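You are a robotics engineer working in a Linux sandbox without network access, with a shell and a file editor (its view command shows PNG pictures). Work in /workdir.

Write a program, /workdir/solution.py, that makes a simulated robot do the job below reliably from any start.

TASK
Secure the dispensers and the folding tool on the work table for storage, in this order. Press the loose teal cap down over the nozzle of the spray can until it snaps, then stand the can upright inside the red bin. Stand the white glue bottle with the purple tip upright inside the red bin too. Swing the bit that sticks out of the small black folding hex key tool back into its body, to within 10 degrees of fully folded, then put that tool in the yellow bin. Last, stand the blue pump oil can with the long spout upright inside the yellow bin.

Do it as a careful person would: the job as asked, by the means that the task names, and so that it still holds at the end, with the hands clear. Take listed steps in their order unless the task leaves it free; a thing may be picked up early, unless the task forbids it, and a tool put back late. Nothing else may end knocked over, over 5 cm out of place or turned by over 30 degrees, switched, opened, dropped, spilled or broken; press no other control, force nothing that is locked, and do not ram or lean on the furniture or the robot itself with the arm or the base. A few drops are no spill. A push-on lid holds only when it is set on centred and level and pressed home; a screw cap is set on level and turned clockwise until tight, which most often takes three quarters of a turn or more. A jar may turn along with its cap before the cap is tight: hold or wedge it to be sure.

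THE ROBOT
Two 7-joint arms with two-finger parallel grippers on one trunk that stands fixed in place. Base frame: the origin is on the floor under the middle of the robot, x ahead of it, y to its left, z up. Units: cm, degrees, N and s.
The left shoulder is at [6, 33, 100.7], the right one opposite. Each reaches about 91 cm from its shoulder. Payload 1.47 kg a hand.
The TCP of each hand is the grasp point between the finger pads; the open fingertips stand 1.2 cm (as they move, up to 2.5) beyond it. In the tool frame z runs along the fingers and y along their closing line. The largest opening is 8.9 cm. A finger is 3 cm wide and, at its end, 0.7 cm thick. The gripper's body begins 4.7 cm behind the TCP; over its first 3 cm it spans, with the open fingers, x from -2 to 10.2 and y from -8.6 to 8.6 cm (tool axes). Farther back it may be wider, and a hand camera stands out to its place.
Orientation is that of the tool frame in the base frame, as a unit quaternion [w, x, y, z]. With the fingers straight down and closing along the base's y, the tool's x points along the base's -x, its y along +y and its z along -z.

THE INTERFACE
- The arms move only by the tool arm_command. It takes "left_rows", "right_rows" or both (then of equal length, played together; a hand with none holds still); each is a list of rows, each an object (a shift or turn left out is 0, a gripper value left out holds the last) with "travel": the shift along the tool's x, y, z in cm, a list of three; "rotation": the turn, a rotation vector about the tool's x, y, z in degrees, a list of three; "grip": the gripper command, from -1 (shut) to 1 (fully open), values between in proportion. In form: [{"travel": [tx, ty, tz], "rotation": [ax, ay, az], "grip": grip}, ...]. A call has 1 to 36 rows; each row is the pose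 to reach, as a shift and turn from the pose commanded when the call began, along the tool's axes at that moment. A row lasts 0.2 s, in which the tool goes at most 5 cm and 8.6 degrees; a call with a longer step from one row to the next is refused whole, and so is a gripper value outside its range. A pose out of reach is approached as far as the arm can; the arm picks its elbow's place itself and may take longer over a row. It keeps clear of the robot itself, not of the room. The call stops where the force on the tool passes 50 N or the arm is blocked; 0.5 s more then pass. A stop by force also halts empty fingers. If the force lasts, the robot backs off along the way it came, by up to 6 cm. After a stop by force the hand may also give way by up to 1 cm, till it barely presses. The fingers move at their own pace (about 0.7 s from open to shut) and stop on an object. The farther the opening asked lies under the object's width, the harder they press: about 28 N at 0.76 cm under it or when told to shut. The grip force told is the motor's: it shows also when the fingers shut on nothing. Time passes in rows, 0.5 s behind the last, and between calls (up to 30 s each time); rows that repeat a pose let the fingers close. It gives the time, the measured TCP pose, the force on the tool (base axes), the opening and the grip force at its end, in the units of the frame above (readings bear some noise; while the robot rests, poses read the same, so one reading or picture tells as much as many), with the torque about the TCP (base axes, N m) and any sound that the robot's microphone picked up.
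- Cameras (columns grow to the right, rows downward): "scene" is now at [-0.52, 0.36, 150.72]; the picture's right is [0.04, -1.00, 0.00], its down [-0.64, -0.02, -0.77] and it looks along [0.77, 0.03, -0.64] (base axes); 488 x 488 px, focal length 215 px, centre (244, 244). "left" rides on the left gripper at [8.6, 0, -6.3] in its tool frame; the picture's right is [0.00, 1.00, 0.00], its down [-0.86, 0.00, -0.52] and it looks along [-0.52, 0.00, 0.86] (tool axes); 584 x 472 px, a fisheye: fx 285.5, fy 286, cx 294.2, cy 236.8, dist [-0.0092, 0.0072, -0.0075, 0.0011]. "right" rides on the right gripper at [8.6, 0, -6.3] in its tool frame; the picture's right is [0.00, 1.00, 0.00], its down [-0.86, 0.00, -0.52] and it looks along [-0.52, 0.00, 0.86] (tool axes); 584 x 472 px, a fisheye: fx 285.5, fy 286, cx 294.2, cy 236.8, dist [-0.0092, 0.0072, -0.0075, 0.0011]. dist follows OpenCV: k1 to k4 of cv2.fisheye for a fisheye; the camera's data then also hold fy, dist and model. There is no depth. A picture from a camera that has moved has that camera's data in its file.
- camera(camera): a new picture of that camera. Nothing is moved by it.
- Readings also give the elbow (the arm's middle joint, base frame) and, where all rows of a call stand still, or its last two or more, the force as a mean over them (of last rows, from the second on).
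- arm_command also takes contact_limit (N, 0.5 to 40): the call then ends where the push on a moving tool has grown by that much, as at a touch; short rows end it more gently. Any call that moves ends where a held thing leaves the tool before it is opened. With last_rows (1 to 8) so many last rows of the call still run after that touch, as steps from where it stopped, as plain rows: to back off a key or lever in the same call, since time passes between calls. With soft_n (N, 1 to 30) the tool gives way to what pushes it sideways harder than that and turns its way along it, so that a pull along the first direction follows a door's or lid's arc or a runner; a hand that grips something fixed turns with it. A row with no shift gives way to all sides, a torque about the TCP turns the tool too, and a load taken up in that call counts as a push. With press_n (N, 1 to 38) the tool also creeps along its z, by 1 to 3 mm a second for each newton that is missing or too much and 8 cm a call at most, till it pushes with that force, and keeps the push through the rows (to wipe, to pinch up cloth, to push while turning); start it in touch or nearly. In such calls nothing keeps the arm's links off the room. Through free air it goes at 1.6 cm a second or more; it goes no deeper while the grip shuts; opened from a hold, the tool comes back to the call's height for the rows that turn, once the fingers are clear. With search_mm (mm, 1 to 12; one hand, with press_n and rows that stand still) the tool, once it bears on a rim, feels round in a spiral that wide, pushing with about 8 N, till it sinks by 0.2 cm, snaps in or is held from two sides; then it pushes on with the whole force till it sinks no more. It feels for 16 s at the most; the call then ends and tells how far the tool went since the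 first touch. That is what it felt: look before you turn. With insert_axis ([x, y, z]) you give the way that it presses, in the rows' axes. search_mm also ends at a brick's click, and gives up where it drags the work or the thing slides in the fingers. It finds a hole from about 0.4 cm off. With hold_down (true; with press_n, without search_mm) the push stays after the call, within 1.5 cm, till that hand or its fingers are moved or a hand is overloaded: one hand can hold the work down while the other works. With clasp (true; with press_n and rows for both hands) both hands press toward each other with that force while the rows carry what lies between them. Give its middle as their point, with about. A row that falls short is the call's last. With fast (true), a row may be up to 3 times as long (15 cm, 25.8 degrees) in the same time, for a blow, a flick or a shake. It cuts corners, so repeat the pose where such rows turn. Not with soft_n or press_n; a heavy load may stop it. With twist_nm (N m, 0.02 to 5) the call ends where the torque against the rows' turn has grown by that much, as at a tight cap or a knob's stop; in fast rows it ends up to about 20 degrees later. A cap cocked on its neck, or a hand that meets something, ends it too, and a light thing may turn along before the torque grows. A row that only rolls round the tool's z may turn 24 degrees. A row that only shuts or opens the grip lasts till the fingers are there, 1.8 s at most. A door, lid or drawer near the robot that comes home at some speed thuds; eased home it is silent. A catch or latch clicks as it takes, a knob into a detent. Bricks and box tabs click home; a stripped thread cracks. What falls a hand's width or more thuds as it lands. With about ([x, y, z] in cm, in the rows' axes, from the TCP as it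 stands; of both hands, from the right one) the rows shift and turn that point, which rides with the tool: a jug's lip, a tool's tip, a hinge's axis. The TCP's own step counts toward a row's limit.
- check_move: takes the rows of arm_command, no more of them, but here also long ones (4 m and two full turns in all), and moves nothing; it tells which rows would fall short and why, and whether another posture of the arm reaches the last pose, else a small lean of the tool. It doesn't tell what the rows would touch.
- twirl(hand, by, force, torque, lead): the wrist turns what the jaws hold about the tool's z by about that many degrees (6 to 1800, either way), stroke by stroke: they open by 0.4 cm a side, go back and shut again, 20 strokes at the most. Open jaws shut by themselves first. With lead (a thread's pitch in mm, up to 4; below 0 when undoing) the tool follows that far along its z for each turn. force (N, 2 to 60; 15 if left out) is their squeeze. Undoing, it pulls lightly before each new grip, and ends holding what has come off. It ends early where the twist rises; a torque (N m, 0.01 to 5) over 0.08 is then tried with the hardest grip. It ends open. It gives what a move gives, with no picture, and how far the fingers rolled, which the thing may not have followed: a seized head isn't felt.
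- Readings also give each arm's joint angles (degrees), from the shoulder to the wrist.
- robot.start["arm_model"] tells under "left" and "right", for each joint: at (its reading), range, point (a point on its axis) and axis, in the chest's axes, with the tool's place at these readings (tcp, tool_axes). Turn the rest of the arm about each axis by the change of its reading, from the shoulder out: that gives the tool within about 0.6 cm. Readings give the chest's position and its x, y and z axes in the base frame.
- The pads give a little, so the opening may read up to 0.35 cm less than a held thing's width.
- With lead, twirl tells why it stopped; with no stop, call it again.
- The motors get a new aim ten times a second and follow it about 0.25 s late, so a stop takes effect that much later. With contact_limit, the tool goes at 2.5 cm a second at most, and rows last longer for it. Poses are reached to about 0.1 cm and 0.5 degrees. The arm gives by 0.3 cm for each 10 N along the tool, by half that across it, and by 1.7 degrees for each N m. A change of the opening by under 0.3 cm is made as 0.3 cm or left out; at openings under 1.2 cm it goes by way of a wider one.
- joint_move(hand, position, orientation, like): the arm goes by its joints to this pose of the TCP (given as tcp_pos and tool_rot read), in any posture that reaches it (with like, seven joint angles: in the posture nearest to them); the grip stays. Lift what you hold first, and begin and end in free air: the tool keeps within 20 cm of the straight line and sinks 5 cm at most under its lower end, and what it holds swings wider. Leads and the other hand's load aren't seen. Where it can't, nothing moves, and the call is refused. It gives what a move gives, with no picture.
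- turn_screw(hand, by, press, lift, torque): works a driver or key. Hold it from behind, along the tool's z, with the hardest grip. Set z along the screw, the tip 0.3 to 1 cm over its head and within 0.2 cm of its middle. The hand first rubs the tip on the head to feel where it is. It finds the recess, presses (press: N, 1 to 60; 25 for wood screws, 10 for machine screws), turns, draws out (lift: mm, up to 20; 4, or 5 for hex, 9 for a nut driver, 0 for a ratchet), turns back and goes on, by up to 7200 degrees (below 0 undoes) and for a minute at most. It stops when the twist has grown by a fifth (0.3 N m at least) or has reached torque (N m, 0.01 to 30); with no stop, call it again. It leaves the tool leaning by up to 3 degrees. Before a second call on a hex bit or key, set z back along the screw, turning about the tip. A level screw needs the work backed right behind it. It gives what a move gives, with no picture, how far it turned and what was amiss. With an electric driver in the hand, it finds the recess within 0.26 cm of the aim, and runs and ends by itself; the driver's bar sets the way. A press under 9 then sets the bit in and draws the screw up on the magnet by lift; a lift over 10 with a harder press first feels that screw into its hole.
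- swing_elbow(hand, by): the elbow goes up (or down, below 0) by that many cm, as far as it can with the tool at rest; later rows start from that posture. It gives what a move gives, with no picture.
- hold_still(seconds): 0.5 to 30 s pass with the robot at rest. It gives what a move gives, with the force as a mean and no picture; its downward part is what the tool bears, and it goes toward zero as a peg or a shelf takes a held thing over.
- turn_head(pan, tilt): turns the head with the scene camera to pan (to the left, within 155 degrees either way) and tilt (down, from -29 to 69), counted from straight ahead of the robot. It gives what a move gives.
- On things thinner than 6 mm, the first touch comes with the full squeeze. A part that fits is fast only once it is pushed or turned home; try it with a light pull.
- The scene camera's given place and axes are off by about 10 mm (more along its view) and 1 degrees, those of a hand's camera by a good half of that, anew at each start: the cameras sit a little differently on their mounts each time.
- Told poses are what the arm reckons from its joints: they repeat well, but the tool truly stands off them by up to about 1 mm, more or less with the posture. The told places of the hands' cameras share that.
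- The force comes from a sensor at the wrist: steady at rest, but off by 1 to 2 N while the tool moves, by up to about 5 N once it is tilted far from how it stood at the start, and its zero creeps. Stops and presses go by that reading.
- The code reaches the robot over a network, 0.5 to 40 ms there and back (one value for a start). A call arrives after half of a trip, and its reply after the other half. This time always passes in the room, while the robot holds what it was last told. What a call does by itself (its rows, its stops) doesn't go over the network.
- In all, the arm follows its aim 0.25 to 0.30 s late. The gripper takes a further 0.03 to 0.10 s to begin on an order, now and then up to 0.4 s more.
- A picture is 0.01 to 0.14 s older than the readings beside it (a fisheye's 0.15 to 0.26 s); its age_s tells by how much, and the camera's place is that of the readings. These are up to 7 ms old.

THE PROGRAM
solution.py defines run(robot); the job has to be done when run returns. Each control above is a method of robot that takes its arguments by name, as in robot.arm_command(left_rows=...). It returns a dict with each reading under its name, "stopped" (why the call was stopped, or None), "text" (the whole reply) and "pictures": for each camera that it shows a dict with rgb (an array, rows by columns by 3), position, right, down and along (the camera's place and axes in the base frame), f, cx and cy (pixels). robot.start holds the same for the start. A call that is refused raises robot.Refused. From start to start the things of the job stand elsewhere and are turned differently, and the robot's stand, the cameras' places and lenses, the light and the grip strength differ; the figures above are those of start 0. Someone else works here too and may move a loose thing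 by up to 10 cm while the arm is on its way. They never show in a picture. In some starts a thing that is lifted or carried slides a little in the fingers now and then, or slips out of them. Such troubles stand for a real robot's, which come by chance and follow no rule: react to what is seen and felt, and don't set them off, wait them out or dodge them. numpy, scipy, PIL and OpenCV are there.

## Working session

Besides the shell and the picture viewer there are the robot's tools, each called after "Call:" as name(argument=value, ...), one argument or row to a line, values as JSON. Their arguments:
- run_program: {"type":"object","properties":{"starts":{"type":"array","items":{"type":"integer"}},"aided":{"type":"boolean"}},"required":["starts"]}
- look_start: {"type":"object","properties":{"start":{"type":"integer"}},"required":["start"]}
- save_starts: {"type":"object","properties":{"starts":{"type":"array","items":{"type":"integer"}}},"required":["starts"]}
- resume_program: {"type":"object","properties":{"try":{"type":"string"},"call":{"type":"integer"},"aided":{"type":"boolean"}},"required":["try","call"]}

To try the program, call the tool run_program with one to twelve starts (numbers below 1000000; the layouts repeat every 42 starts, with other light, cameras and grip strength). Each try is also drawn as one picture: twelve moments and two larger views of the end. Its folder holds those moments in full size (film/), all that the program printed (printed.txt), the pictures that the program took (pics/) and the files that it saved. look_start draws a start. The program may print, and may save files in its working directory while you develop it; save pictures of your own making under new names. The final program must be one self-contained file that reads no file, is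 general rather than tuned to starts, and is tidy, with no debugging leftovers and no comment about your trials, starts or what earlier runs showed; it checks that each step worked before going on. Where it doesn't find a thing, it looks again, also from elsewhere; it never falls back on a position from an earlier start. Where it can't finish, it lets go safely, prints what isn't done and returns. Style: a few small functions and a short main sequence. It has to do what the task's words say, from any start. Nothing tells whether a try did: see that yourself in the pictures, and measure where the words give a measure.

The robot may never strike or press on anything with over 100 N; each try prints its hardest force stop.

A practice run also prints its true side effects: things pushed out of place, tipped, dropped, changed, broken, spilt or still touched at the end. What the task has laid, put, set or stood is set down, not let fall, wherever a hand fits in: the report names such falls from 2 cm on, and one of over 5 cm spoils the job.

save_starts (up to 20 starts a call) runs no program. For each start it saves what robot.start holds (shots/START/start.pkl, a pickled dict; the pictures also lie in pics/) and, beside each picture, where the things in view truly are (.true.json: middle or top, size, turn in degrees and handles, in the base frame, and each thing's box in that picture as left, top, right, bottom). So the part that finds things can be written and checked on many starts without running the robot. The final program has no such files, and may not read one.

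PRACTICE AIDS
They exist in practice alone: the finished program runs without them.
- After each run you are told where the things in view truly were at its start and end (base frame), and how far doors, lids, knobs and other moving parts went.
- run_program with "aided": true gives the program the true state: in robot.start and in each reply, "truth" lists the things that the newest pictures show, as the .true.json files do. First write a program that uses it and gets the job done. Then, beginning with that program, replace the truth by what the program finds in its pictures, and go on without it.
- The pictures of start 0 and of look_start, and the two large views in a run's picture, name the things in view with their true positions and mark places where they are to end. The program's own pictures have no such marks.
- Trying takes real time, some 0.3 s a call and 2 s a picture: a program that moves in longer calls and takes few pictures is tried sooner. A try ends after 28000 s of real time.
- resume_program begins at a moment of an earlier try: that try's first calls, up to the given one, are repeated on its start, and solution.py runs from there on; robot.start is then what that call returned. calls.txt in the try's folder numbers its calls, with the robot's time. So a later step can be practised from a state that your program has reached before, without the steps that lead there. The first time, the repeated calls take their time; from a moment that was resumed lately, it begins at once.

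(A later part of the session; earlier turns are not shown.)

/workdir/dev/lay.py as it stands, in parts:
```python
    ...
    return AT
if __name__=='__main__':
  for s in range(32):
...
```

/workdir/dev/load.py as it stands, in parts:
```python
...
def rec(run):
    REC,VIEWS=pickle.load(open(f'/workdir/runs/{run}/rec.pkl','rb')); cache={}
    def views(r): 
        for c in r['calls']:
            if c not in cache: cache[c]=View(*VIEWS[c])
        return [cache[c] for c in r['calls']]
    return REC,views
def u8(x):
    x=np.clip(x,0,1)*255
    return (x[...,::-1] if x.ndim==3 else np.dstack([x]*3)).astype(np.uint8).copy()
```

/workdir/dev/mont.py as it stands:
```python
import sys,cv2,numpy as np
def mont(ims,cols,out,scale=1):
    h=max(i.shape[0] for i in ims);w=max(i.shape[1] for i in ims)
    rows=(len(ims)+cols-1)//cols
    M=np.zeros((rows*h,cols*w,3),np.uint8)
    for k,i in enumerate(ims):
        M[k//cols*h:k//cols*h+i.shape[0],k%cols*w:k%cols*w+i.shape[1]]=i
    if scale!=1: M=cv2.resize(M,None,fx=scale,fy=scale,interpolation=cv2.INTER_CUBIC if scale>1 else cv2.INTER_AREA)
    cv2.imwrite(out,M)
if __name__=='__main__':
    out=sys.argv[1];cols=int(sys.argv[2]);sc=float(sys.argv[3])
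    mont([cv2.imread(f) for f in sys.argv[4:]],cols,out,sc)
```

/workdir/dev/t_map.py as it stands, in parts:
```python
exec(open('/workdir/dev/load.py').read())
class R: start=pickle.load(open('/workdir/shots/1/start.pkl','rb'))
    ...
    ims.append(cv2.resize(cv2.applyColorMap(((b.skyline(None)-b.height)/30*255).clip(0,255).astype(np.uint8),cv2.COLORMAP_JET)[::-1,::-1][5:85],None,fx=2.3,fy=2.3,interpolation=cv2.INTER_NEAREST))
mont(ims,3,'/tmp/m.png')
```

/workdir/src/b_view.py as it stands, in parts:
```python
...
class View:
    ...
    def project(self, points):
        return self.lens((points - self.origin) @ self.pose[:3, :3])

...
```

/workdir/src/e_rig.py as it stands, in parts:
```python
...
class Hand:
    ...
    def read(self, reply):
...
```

Call:
run_program(
  starts=[3,4,5,8,9,10,11,12],
  aided=true,
)

```text
start 3: the program ran to its end; ended at 365 s after 273 calls; force stops 0; side effects: contact cleaner tipped; glue tipped; glue was dropped, not set down; contact cleaner was dropped, not set down; multitool was dropped, not set down; folding hex key tool was let fall 12 cm into its place; picture: runs/023_start3/film.png
truly, at the start (base frame, cm): contact cleaner can middle [53.8, 13.2, 79.6], turned -88.0 degrees; glue bottle middle [65.5, -27.8, 80.2], turned -102.0 degrees; folding hex key tool middle [70.9, 14.0, 72.6], turned -122.0 degrees; parts bin middle [58.3, 44.1, 77.7], turned 23.0 degrees; oil can middle [59.9, -47.2, 80.8], turned -8.0 degrees; parts bin middle [61.0, -7.9, 77.7], turned 163.0 degrees
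truly, at the end (base frame, cm): contact cleaner can middle [59.2, -8.7, 75.2], turned -14.0 degrees; glue bottle middle [69.0, -23.9, 74.7], turned 157.0 degrees; fold-out cross-head bit middle [66.4, 42.3, 81.2], turned to 180.0 degrees (shut 0.0, open 180.0); folding hex key tool middle [65.4, 42.0, 76.1], turned -67.0 degrees; parts bin middle [58.5, 44.2, 77.7], turned 23.0 degrees; oil can middle [59.9, -47.2, 80.8], turned -8.0 degrees; parts bin top [58.5, 44.2, 71.9], turned 23.0 degrees; lid middle [57.5, -15.7, 75.2], turned 166.0 degrees; parts bin middle [60.5, -10.5, 77.7], turned 161.0 degrees; spare nozzle wheel middle [61.9, -17.4, 72.4], turned 161.0 degrees; spare nozzle wheel middle [53.5, -16.4, 72.4], turned 154.0 degrees; hand vacuum cord middle [81.6, -12.0, 72.1]; silver hand vacuum middle [93.3, -14.1, 79.7], turned 82.0 degrees; hand vacuum switch middle [101.0, -15.2, 86.4], turned to -11.0 degrees (shut -11.0, open 11.0)
truly, parts that move: fold-out cross-head bit turns from 0 (shut) to 180 (open) degrees: 178 at the start, 163.8 to 180 on the way, 180 at the end; six millimetre hex key turns from 0 (shut) to 180 (open) degrees: 0 at the start, 0 to 17.8 on the way, 17.8 at the end; five millimetre hex key turns from 0 (shut) to 180 (open) degrees: 0 at the start, 0 to 17.1 on the way, 17.1 at the end; two millimetre hex key turns from 0 (shut) to 180 (open) degrees: 0 at the start, 0 to 13 on the way, 13 at the end; fan rotor turns from 0 (shut) to 360 (open) degrees: -0 at the start, -0 to -0 on the way, -0 at the end; hand vacuum switch turns from -11 (shut) to 11 (open) degrees: -11 at the start, -11 to -11 on the way, -11 at the end; dust cup release button slides from 0 (shut) to 3 (open) mm: -0 at the start, -0 to -0 on the way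, -0 at the end; four millimetre hex key turns from 0 (shut) to 180 (open) degrees: 0 at the start, 0 to 16.6 on the way, 16.6 at the end
glue k8/18 from z9 x25 -> d13 x19 tilt 90 zc 3.1  
oil can trouble the oil can is not where it was seen
tool k9/13 from z25 x20 -> d6 x15 tilt 1 zc 1.0  
tool k15/18 from z10 x11 -> d5 x15 tilt 78 zc 4.5 BIN 
cap k2/9 from z14 x6 -> d3 x7 tilt 0 zc 2.2  
cap k0/10 from z6 x7 -> d0 x7 tilt 0 zc 2.2  
capped can k8/12 from z13 x13 -> d8 x9 tilt 90 zc 3.6 BIN ('cap', [57.5, -15.7, 75.2], 90)

start 4: the program ran to its end; ended at 385 s after 277 calls; force stops 0; side effects: oil can tipped; glue was dropped, not set down; multitool was dropped, not set down; folding hex key tool was let fall 13 cm into its place; oil can was let fall 3 cm into its place; picture: runs/023_start4/film.png
truly, at the start (base frame, cm): contact cleaner can middle [70.5, 23.6, 79.6], turned -85.0 degrees; glue bottle middle [67.3, -23.9, 80.2], turned 168.0 degrees; fold-out cross-head bit middle [56.2, 13.8, 72.5], turned to 178.0 degrees (shut 0.0, open 180.0); folding hex key tool middle [53.6, 18.4, 72.6], turned -149.0 degrees; parts bin middle [63.1, 47.8, 77.7], turned 38.0 degrees; oil can middle [58.2, -50.8, 80.8], turned -131.0 degrees; parts bin middle [65.4, -3.4, 77.7], turned 8.0 degrees
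truly, at the end (base frame, cm): contact cleaner can middle [70.7, 22.2, 79.6], turned -89.0 degrees; glue bottle middle [62.7, -13.2, 80.4], turned 149.0 degrees; fold-out cross-head bit middle [62.7, 16.0, 72.5], turned to 179.0 degrees (shut 0.0, open 180.0); folding hex key tool middle [62.6, 21.2, 72.6], turned -177.0 degrees; parts bin middle [63.1, 47.8, 77.7], turned 38.0 degrees; oil can middle [60.4, 2.2, 82.8], turned -100.0 degrees; parts bin top [63.1, 47.8, 71.9], turned 38.0 degrees; lid middle [70.7, 22.2, 86.8], turned 86.0 degrees; five millimetre hex key middle [62.8, 23.4, 72.4], turned to 18.1 degrees (shut 0.0, open 180.0); six millimetre hex key middle [61.9, 23.3, 72.4], turned to 17.6 degrees (shut 0.0, open 180.0); spare nozzle wheel middle [60.6, 3.5, 72.4], turned 8.0 degrees; parts bin middle [64.9, -3.5, 77.7], turned 8.0 degrees; black hand vacuum plug middle [84.5, 20.0, 73.4], turned -25.0 degrees; grey fan plug middle [55.0, -67.5, 93.0], turned -180.0 degrees; hand vacuum cord middle [82.6, -7.5, 72.1]
truly, parts that move: fold-out cross-head bit turns from 0 (shut) to 180 (open) degrees: 178 at the start, 172.2 to 179 on the way, 179 at the end; four millimetre hex key turns from 0 (shut) to 180 (open) degrees: 0 at the start, 0 to 18.5 on the way, 18.5 at the end; five millimetre hex key turns from 0 (shut) to 180 (open) degrees: 0 at the start, 0 to 18.1 on the way, 18.1 at the end; six millimetre hex key turns from 0 (shut) to 180 (open) degrees: 0 at the start, 0 to 17.6 on the way, 17.6 at the end; three millimetre hex key turns from 0 (shut) to 180 (open) degrees: 0 at the start, 0 to 15.5 on the way, 15.5 at the end; fan rotor turns from 0 (shut) to 360 (open) degrees: -0 at the start, -0 to -0 on the way, -0 at the end; hand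 vacuum switch turns from -11 (shut) to 11 (open) degrees: -11 at the start, -11 to -11 on the way, -11 at the end; dust cup release button slides from 0 (shut) to 3 (open) mm: -0 at the start, -0 to -0 on the way, -0 at the end
glue k7/12 from z6 x16 -> d7 x13 tilt 30 zc 8.8 BIN 
oil can k6/12 from z3 x18 -> d2 x18 tilt 0 zc 9.2  
oil can k10/20 from z16 x21 -> d9 x13 tilt 40 zc 14.9 BIN 
tool k1/11 from z10 x4 -> d1 x4 tilt 1 zc 1.0  
tool k5/47 from z18 x13 -> d1 x13 tilt 1 zc 1.0  
capped can k1/3 from z3 x20 -> d0 x20 tilt 0 zc 8.0  ('cap', [70.0, 23.9, 86.8], 0)
capped can k1/3 from z3 x20 -> d2 x21 tilt 0 zc 8.0  ('cap', [70.7, 22.2, 86.8], 0)

start 5: the program ran to its end; ended at 306 s after 235 calls; force stops 0; side effects: oil can tipped; glue tipped; parts bin was pushed out of place; glue was dropped, not set down; oil can was dropped, not set down; multitool was dropped, not set down; picture: runs/023_start5/film.png
truly, at the start (base frame, cm): contact cleaner can middle [71.8, 21.6, 79.6], turned -24.0 degrees; parts bin top [61.9, -3.9, 71.9], turned 71.0 degrees; glue bottle middle [61.4, -29.6, 80.2], turned 142.0 degrees; folding hex key tool middle [57.3, 13.0, 72.6], turned -153.0 degrees; parts bin middle [60.8, 40.1, 77.7], turned -3.0 degrees; oil can middle [66.4, -54.8, 80.8], turned -16.0 degrees; lid middle [57.0, 23.0, 73.8], turned 90.0 degrees; six millimetre hex key middle [55.8, 14.6, 72.7], turned to 0.0 degrees (shut 0.0, open 180.0); parts bin middle [61.9, -3.9, 77.7], turned 71.0 degrees
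truly, at the end (base frame, cm): contact cleaner can middle [71.8, 21.6, 79.6], turned -23.0 degrees; parts bin top [57.1, -2.4, 71.9], turned 64.0 degrees; glue bottle middle [69.5, -12.9, 77.4], turned 73.0 degrees; fold-out cross-head bit middle [59.1, 7.5, 72.4], turned to 174.0 degrees (shut 0.0, open 180.0); folding hex key tool middle [57.3, 12.4, 72.6], turned -157.0 degrees; parts bin middle [60.8, 40.1, 77.7], turned -3.0 degrees; oil can middle [50.3, -23.3, 73.2], turned 123.0 degrees; parts bin top [60.8, 40.1, 71.9], turned -3.0 degrees; lid middle [70.5, 20.0, 86.7], turned 79.0 degrees; five millimetre hex key middle [56.7, 14.5, 72.6], turned to 5.6 degrees (shut 0.0, open 180.0); six millimetre hex key middle [55.9, 14.2, 72.6], turned to 5.7 degrees (shut 0.0, open 180.0); black hand vacuum plug middle [84.5, 15.0, 73.4], turned -25.0 degrees; parts bin middle [57.1, -2.4, 77.7], turned 64.0 degrees; spare nozzle wheel middle [49.4, -2.7, 72.4], turned 61.0 degrees; grey fan plug middle [55.0, -72.5, 93.0], turned 180.0 degrees; hand vacuum cord middle [82.7, -12.5, 72.1]
truly, parts that move: six millimetre hex key turns from 0 (shut) to 180 (open) degrees: 0 at the start, 0 to 5.7 on the way, 5.7 at the end; fold-out cross-head bit turns from 0 (shut) to 180 (open) degrees: 178 at the start, 170.5 to 178 on the way, 174 at the end; five millimetre hex key turns from 0 (shut) to 180 (open) degrees: 0 at the start, 0 to 5.6 on the way, 5.6 at the end; four millimetre hex key turns from 0 (shut) to 180 (open) degrees: 0 at the start, 0 to 6.6 on the way, 6.6 at the end; fan rotor turns from 0 (shut) to 360 (open) degrees: -0 at the start, -0 to -0 on the way, -0 at the end; hand vacuum switch turns from -11 (shut) to 11 (open) degrees: -11 at the start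, -11 to -11 on the way, -11 at the end; dust cup release button slides from 0 (shut) to 3 (open) mm: -0 at the start, -0 to -0 on the way, -0 at the end; three millimetre hex key turns from 0 (shut) to 180 (open) degrees: 0 at the start, 0 to 10.6 on the way, 10.6 at the end
glue k5/13 from z16 x15 -> d10 x14 tilt 0 zc 8.7  
glue k7/18 from z10 x28 -> d8 x20 tilt 60 zc 5.9  
oil can k11/25 from z20 x14 -> d3 x11 tilt 0 zc 9.3  
oil can k16/25 from z14 x7 -> d46 x0 tilt 91 zc 1.7  
tool k2/10 from z13 x7 -> d1 x8 tilt 1 zc 1.1  
tool trouble the tool is not in the fingers
cap k6/9 from z19 x22 -> d2 x20 tilt 29 zc 15.2

start 8: the program ran to its end; ended at 219 s after 158 calls; force stops 0; side effects: oil can tipped; glue tipped; oil can on the floor; glue was dropped, not set down; oil can was dropped, not set down; multitool was dropped, not set down; picture: runs/023_start8/film.png
truly, at the start (base frame, cm): contact cleaner can middle [59.8, 9.8, 79.6], turned -176.0 degrees; parts bin top [65.1, -12.9, 71.9], turned -88.0 degrees; glue bottle middle [68.3, -27.4, 80.2], turned 155.0 degrees; folding hex key tool middle [69.6, 14.6, 72.6], turned 166.0 degrees; parts bin middle [67.4, 42.2, 77.7], turned -148.0 degrees; oil can middle [64.3, -56.4, 80.8], turned -104.0 degrees
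truly, at the end (base frame, cm): contact cleaner can middle [59.8, 9.8, 79.6], turned -176.0 degrees; parts bin top [65.2, -12.7, 71.9], turned -88.0 degrees; glue bottle middle [66.6, -12.0, 74.3], turned 129.0 degrees; fold-out cross-head bit middle [71.7, 17.6, 72.4], turned to 180.0 degrees (shut 0.0, open 180.0); folding hex key tool middle [75.9, 20.7, 72.6], turned -56.0 degrees; parts bin middle [67.4, 42.2, 77.7], turned -148.0 degrees; oil can middle [49.9, -67.4, 3.3], turned 134.0 degrees; lid middle [83.7, 12.2, 74.7], turned -17.0 degrees; three millimetre hex key middle [74.7, 18.7, 72.5], turned to -0.0 degrees (shut 0.0, open 180.0); black hand vacuum plug middle [89.5, 15.0, 73.4], turned -25.0 degrees; six millimetre hex key middle [78.0, 21.4, 72.6], turned to 1.9 degrees (shut 0.0, open 180.0); two millimetre hex key middle [73.7, 20.3, 72.5], turned to 0.3 degrees (shut 0.0, open 180.0); five millimetre hex key middle [77.5, 22.1, 72.6], turned to 1.9 degrees (shut 0.0, open 180.0); four millimetre hex key middle [77.1, 22.6, 72.6], turned to 1.4 degrees (shut 0.0, open 180.0); spare nozzle wheel middle [72.1, -7.8, 72.5], turned -111.0 degrees; parts bin middle [65.2, -12.7, 77.7], turned -88.0 degrees
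truly, parts that move: fold-out cross-head bit turns from 0 (shut) to 180 (open) degrees: 178 at the start, 178 to 180 on the way, 180 at the end; six millimetre hex key turns from 0 (shut) to 180 (open) degrees: 0 at the start, 0 to 1.9 on the way, 1.9 at the end; five millimetre hex key turns from 0 (shut) to 180 (open) degrees: 0 at the start, 0 to 1.9 on the way, 1.9 at the end; three millimetre hex key turns from 0 (shut) to 180 (open) degrees: 0 at the start, 0 to 0 on the way, -0 at the end; two millimetre hex key turns from 0 (shut) to 180 (open) degrees: 0 at the start, 0 to 0.3 on the way, 0.3 at the end; hand vacuum switch turns from -11 (shut) to 11 (open) degrees: -11 at the start, -11 to -11 on the way, -11 at the end; fan rotor turns from 0 (shut) to 360 (open) degrees: -0 at the start, -0 to -0 on the way, -0 at the end; four millimetre hex key turns from 0 (shut) to 180 (open) degrees: 0 at the start, 0 to 1.4 on the way, 1.4 at the end
glue k10/12 from z7 x12 -> d1 x12 tilt 88 zc 2.7 BIN 
oil can k18/23 from z13 x18 FLOOR
tool k11/12 from z25 x16 -> d7 x21 tilt 179 zc 1.0  
cap k7/10 from z19 x5 -> d24 x29 tilt 90 zc 3.1

start 9: the program ran to its end; ended at 315 s after 235 calls; force stops 0; side effects: contact cleaner tipped; contact cleaner was dropped, not set down; glue was dropped, not set down; oil can was dropped, not set down; multitool was dropped, not set down; folding hex key tool was let fall 15 cm into its place; picture: runs/023_start9/film.png
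truly, at the start (base frame, cm): contact cleaner can middle [51.4, 12.7, 79.6], turned -137.0 degrees; glue bottle middle [59.7, -26.9, 80.2], turned -22.0 degrees; folding hex key tool middle [65.7, 17.4, 72.6], turned 167.0 degrees; parts bin middle [56.2, 45.2, 77.7], turned 0.0 degrees; oil can middle [58.2, -52.8, 80.8], turned 71.0 degrees; parts bin top [56.2, 45.2, 71.9], turned 0.0 degrees; lid middle [52.0, 23.0, 73.8], turned 90.0 degrees; parts bin middle [58.0, -10.0, 77.7], turned 180.0 degrees
truly, at the end (base frame, cm): contact cleaner can middle [72.2, 11.5, 74.8], turned -31.0 degrees; parts bin top [59.0, -9.8, 71.9], turned -179.0 degrees; glue bottle middle [63.6, -8.8, 80.7], turned -92.0 degrees; fold-out cross-head bit middle [60.1, 21.4, 72.4], turned to 176.5 degrees (shut 0.0, open 180.0); folding hex key tool middle [62.7, 25.9, 72.6], turned 152.0 degrees; parts bin middle [56.2, 45.2, 77.7], turned 0.0 degrees; oil can middle [69.0, -23.4, 80.9], turned 68.0 degrees; parts bin top [56.2, 45.2, 71.9], turned 0.0 degrees; lid middle [75.9, 17.7, 74.8], turned -31.0 degrees; black hand vacuum plug middle [80.0, 14.8, 73.4], turned -27.0 degrees; parts bin middle [59.0, -9.8, 77.7], turned -179.0 degrees; three millimetre hex key middle [60.9, 24.5, 72.3], turned to 17.8 degrees (shut 0.0, open 180.0); five millimetre hex key middle [64.0, 27.6, 72.6], turned to 5.0 degrees (shut 0.0, open 180.0); six millimetre hex key middle [63.2, 28.1, 72.4], turned to 15.9 degrees (shut 0.0, open 180.0); hand vacuum cord middle [77.6, -12.6, 72.1]; spare nozzle wheel middle [62.3, -17.4, 72.4], turned -180.0 degrees
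truly, parts that move: fold-out cross-head bit turns from 0 (shut) to 180 (open) degrees: 178 at the start, 175.7 to 178 on the way, 176.5 at the end; six millimetre hex key turns from 0 (shut) to 180 (open) degrees: 0 at the start, 0 to 15.9 on the way, 15.9 at the end; five millimetre hex key turns from 0 (shut) to 180 (open) degrees: 0 at the start, 0 to 16.4 on the way, 5 at the end; three millimetre hex key turns from 0 (shut) to 180 (open) degrees: 0 at the start, 0 to 17.8 on the way, 17.8 at the end; two millimetre hex key turns from 0 (shut) to 180 (open) degrees: 0 at the start, 0 to 18.1 on the way, 18.1 at the end; hand vacuum switch turns from -11 (shut) to 11 (open) degrees: -11 at the start, -11 to -11 on the way, -11 at the end; dust cup release button slides from 0 (shut) to 3 (open) mm: -0 at the start, -0 to -0 on the way, -0 at the end; fan rotor turns from 0 (shut) to 360 (open) degrees: -0 at the start, -0 to -0 on the way, -0 at the end
glue k6/12 from z15 x12 -> d8 x18 tilt 21 zc 9.1 BIN 
oil can k10/27 from z14 x27 -> d7 x23 tilt 13 zc 9.3  
tool k7/18 from z16 x15 -> d2 x16 tilt 1 zc 1.0  
tool k2/12 from z13 x16 -> d3 x17 tilt 1 zc 1.0  
capped can k5/12 from z16 x12 -> d17 x26 tilt 90 zc 3.2  ('cap', [75.9, 17.7, 74.8], 90)

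start 10: the program ran to its end; ended at 274 s after 201 calls; force stops 0; side effects: oil can tipped; glue tipped; glue was dropped, not set down; oil can was dropped, not set down; multitool was dropped, not set down; folding hex key tool was let fall 12 cm into its place; picture: runs/023_start10/film.png
truly, at the start (base frame, cm): contact cleaner can middle [60.2, 6.7, 79.6], turned 130.0 degrees; parts bin top [65.2, -8.8, 71.9], turned 82.0 degrees; glue bottle middle [58.9, -36.7, 80.2], turned 79.0 degrees; folding hex key tool middle [71.9, 18.1, 72.6], turned -45.0 degrees; parts bin middle [64.1, 38.6, 77.7], turned -33.0 degrees; oil can middle [74.0, -32.8, 80.8], turned 100.0 degrees; parts bin top [64.1, 38.6, 71.9], turned -33.0 degrees; parts bin middle [65.2, -8.8, 77.7], turned 82.0 degrees
truly, at the end (base frame, cm): contact cleaner can middle [60.2, 6.7, 79.6], turned 130.0 degrees; parts bin top [65.5, -7.6, 71.9], turned 84.0 degrees; glue bottle middle [65.2, -18.6, 73.6], turned 84.0 degrees; fold-out cross-head bit middle [78.8, 26.7, 72.2], turned to 169.3 degrees (shut 0.0, open 180.0); folding hex key tool middle [73.6, 27.6, 72.6], turned -97.0 degrees; parts bin middle [64.1, 38.6, 77.7], turned -33.0 degrees; oil can middle [84.5, -38.1, 76.4], turned 60.0 degrees; parts bin top [64.1, 38.6, 71.9], turned -33.0 degrees; lid middle [62.2, 6.3, 86.7], turned 80.0 degrees; parts bin middle [65.5, -7.6, 77.7], turned 84.0 degrees; spare nozzle wheel middle [57.5, -5.0, 72.4], turned 85.0 degrees; spare nozzle wheel middle [57.6, -10.6, 72.4], turned 84.0 degrees; six millimetre hex key middle [71.4, 27.2, 72.5], turned to 12.2 degrees (shut 0.0, open 180.0); five millimetre hex key middle [71.5, 28.1, 72.3], turned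 to 19.1 degrees (shut 0.0, open 180.0); four millimetre hex key middle [71.6, 28.8, 72.3], turned to 19.7 degrees (shut 0.0, open 180.0); two millimetre hex key middle [75.9, 28.2, 72.3], turned to 17.7 degrees (shut 0.0, open 180.0)
truly, parts that move: fold-out cross-head bit turns from 0 (shut) to 180 (open) degrees: 178 at the start, 169.3 to 178 on the way, 169.3 at the end; six millimetre hex key turns from 0 (shut) to 180 (open) degrees: 0 at the start, 0 to 12.2 on the way, 12.2 at the end; five millimetre hex key turns from 0 (shut) to 180 (open) degrees: 0 at the start, 0 to 19.1 on the way, 19.1 at the end; hand vacuum switch turns from -11 (shut) to 11 (open) degrees: -11 at the start, -11 to -11 on the way, -11 at the end; dust cup release button slides from 0 (shut) to 3 (open) mm: -0 at the start, -0 to -0 on the way, -0 at the end; four millimetre hex key turns from 0 (shut) to 180 (open) degrees: 0 at the start, 0 to 19.7 on the way, 19.7 at the end; fan rotor turns from 0 (shut) to 360 (open) degrees: -0 at the start, -0 to -0 on the way, -0 at the end; two millimetre hex key turns from 0 (shut) to 180 (open) degrees: 0 at the start, 0 to 17.7 on the way, 17.7 at the end
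glue k3/16 from z9 x9 -> d6 x11 tilt 46 zc 7.9  
oil can k5/22 from z21 x12 -> d22 x30 tilt 91 zc 4.7  
tool k5/19 from z14 x17 -> d1 x18 tilt 1 zc 0.9  
tool k4/14 from z16 x18 -> d1 x19 tilt 1 zc 0.9  
cap k1/10 from z10 x7 -> d2 x9 tilt 0 zc 2.1  
cap k11/13 from z19 x5 -> d2 x7 tilt 29 zc 15.0

start 11: the program ran to its end; ended at 326 s after 234 calls; force stops 0; side effects: glue tipped; oil can was dropped, not set down; glue was dropped, not set down; multitool was dropped, not set down; folding hex key tool was let fall 13 cm into its place; oil can was let fall 6 cm into its place; picture: runs/023_start11/film.png
truly, at the start (base frame, cm): contact cleaner can middle [53.2, 5.8, 79.6], turned 15.0 degrees; parts bin top [62.3, -10.6, 71.9], turned 101.0 degrees; glue bottle middle [54.2, -33.3, 80.2], turned -119.0 degrees; folding hex key tool middle [69.1, 5.5, 72.6], turned -135.0 degrees; parts bin middle [63.5, 39.4, 77.7], turned -33.0 degrees; oil can middle [56.4, -61.0, 80.8], turned -66.0 degrees; parts bin top [63.5, 39.4, 71.9], turned -33.0 degrees; parts bin middle [62.3, -10.6, 77.7], turned 101.0 degrees; lid middle [57.0, 18.0, 73.8], turned 90.0 degrees
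truly, at the end (base frame, cm): contact cleaner can middle [66.9, 9.5, 79.6], turned 1.0 degrees; parts bin top [62.7, -10.7, 71.9], turned 100.0 degrees; glue bottle middle [69.0, -13.2, 77.3], turned -93.0 degrees; folding hex key tool middle [72.4, 25.5, 73.5], turned 62.0 degrees; parts bin middle [62.9, 39.9, 77.7], turned -37.0 degrees; oil can middle [82.4, -22.9, 81.4], turned -105.0 degrees; parts bin top [62.9, 39.9, 71.9], turned -37.0 degrees; lid middle [66.9, 9.5, 86.8], turned 77.0 degrees; parts bin middle [62.7, -10.7, 77.7], turned 100.0 degrees; spare nozzle wheel middle [54.1, -10.2, 72.4], turned 100.0 degrees; spare nozzle wheel middle [55.8, -15.5, 72.4], turned 100.0 degrees; black hand vacuum plug middle [84.5, 10.0, 73.4], turned -25.0 degrees; hand vacuum cord middle [82.5, -17.4, 72.1]; grey fan plug middle [55.0, -77.5, 93.0], turned -180.0 degrees
truly, parts that move: fold-out cross-head bit turns from 0 (shut) to 180 (open) degrees: 178 at the start, 155.2 to 178 on the way, 155.2 at the end; six millimetre hex key turns from 0 (shut) to 180 (open) degrees: 0 at the start, 0 to 5.1 on the way, 5.1 at the end; five millimetre hex key turns from 0 (shut) to 180 (open) degrees: 0 at the start, 0 to 2.8 on the way, 2.8 at the end; four millimetre hex key turns from 0 (shut) to 180 (open) degrees: 0 at the start, 0 to 2.7 on the way, 2.7 at the end; hand vacuum switch turns from -11 (shut) to 11 (open) degrees: -11 at the start, -11 to -11 on the way, -11 at the end; fan rotor turns from 0 (shut) to 360 (open) degrees: -0 at the start, -0 to -0 on the way, -0 at the end; dust cup release button slides from 0 (shut) to 3 (open) mm: -0 at the start, -0 to -0 on the way, -0 at the end; two millimetre hex key turns from 0 (shut) to 180 (open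) degrees: 0 at the start, 0 to 6.5 on the way, 6.5 at the end
glue k9/17 from z13 x13 -> d5 x18 tilt 65 zc 5.6 BIN 
oil can k6/12 from z3 x17 -> d1 x16 tilt 0 zc 9.1  
oil can k6/24 from z13 x28 -> d4 x31 tilt 19 zc 9.7  
tool k8/17 from z16 x16 -> d6 x21 tilt 90 zc 1.8  
capped can k3/6 from z3 x16 -> d4 x12 tilt 0 zc 7.9  ('cap', [63.3, 8.1, 86.8], 0)
capped can k1/3 from z3 x16 -> d1 x16 tilt 0 zc 7.9  ('cap', [66.9, 9.5, 86.8], 0)

start 12: the program ran to its end; ended at 399 s after 303 calls; force stops 0; side effects: oil can tipped; glue tipped; glue was dropped, not set down; oil can was dropped, not set down; multitool was dropped, not set down; folding hex key tool was let fall 15 cm into its place; picture: runs/023_start12/film.png
truly, at the start (base frame, cm): contact cleaner can middle [54.4, 14.5, 79.6], turned -79.0 degrees; parts bin top [62.7, -13.8, 71.9], turned -95.0 degrees; glue bottle middle [56.7, -31.9, 80.2], turned 138.0 degrees; folding hex key tool middle [68.1, 11.5, 72.6], turned 52.0 degrees; parts bin middle [62.4, 41.4, 77.7], turned 86.0 degrees; oil can middle [60.1, -55.8, 80.8], turned -44.0 degrees; parts bin top [62.4, 41.4, 71.9], turned 86.0 degrees; lid middle [57.0, 23.0, 73.8], turned 90.0 degrees; parts bin middle [62.7, -13.8, 77.7], turned -95.0 degrees
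truly, at the end (base frame, cm): contact cleaner can middle [67.0, 7.6, 79.6], turned -85.0 degrees; glue bottle middle [55.3, -16.9, 77.5], turned 85.0 degrees; fold-out cross-head bit middle [53.6, 30.4, 72.2], turned to 169.7 degrees (shut 0.0, open 180.0); folding hex key tool middle [58.9, 30.8, 72.6], turned 97.0 degrees; parts bin middle [62.4, 41.7, 77.7], turned 87.0 degrees; oil can middle [57.1, -11.7, 76.1], turned 55.0 degrees; parts bin top [62.4, 41.7, 71.9], turned 87.0 degrees; lid middle [67.0, 7.6, 86.8], turned 80.0 degrees; parts bin middle [62.5, -14.0, 77.7], turned -95.0 degrees; spare nozzle wheel middle [72.1, -9.5, 72.4], turned -63.0 degrees; spare nozzle wheel middle [70.6, -16.7, 72.4], turned -95.0 degrees; black hand vacuum plug middle [84.5, 15.0, 73.4], turned -25.0 degrees; five millimetre hex key middle [61.0, 30.8, 72.7], turned to 0.6 degrees (shut 0.0, open 180.0); six millimetre hex key middle [60.9, 31.7, 72.7], turned to 0.1 degrees (shut 0.0, open 180.0); hand vacuum cord middle [82.6, -12.5, 72.1]; three millimetre hex key middle [56.7, 31.5, 72.6], turned to 0.6 degrees (shut 0.0, open 180.0)
truly, parts that move: fold-out cross-head bit turns from 0 (shut) to 180 (open) degrees: 178 at the start, 169.7 to 178 on the way, 169.7 at the end; four millimetre hex key turns from 0 (shut) to 180 (open) degrees: 0 at the start, 0 to 2.2 on the way, 2.2 at the end; five millimetre hex key turns from 0 (shut) to 180 (open) degrees: 0 at the start, 0 to 0.6 on the way, 0.6 at the end; six millimetre hex key turns from 0 (shut) to 180 (open) degrees: 0 at the start, 0 to 0.1 on the way, 0.1 at the end; three millimetre hex key turns from 0 (shut) to 180 (open) degrees: 0 at the start, 0 to 0.6 on the way, 0.6 at the end; fan rotor turns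 from 0 (shut) to 360 (open) degrees: -0 at the start, -0 to -0 on the way, -0 at the end; hand vacuum switch turns from -11 (shut) to 11 (open) degrees: -11 at the start, -11 to -11 on the way, -11 at the end; dust cup release button slides from 0 (shut) to 3 (open) mm: -0 at the start, -0 to -0 on the way, -0 at the end
glue k12/14 from z7 x14 -> d2 x13 tilt 0 zc 9.0 BIN 
glue k3/9 from z16 x14 -> d1 x13 tilt 0 zc 9.0 BIN 
oil can k8/23 from z12 x21 -> d2 x19 tilt 0 zc 9.2  
oil can k6/17 from z16 x22 -> d15 x7 tilt 72 zc 4.5 BIN 
tool k7/15 from z16 x17 -> d9 x9 tilt 1 zc 1.0  
tool no plan
cap k7/9 from z19 x4 -> d0 x4 tilt 0 zc 15.3  
cap k0/4 from z18 x4 -> d0 x4 tilt 0 zc 15.3  
capped can k3/6 from z3 x17 -> d4 x13 tilt 0 zc 8.0  ('cap', [63.3, 10.7, 86.8], 0)
capped can k2/4 from z3 x17 -> d1 x17 tilt 0 zc 8.0  ('cap', [67.0, 7.6, 86.8], 0)
```

```bash
cd /workdir; cat > dev/drops.py <<'E'
exec(open('/workdir/dev/load.py').read())
def drops(names=None,pre='023'):
    for d in sorted(sum((glob.glob(f'/workdir/runs/{p}*') for p in pre.split(',')),[])):
        run=d.split('/')[-1]; REC,views=rec(run)
        for r in REC:
            if r.get('drop') and (not names or r['name'] in names): yield run,r,views(r)
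def crop(v,c,cm=13,n=300,img=None):
    p=v.project(np.array([c],float))[0]; h=285/np.linalg.norm(v.origin-c)*cm; k=n/(2*h)
    M=np.array([[k,0,n/2-k*p[0]],[0,k,n/2-k*p[1]]])
    return cv2.warpAffine(u8(v.rgb*1.3 if img is None else img),M,(n,n),flags=cv2.INTER_CUBIC),M
if __name__=='__main__' and len(sys.argv)>1 and sys.argv[0].endswith('drops.py'):
    ims=[]
    for run,r,V in drops(sys.argv[1].split(',')):
        if r['t']['tilt']>=10:
            for v in V[:int(sys.argv[2])]:
                im=crop(v,np.array(r['t']['centre']),{'cap':7,'tool':8}.get(r['name'],13))[0]; cv2.putText(im,f"{run[9:]} {r['t']['tilt']}",(3,15),0,.5,(255,255,255)); ims.append(im)
    mont(ims,5,'/tmp/m.png')
E
python dev/drops.py 'glue,oil can,cap,capped can,tool' 1
```

```text
(no output)
```

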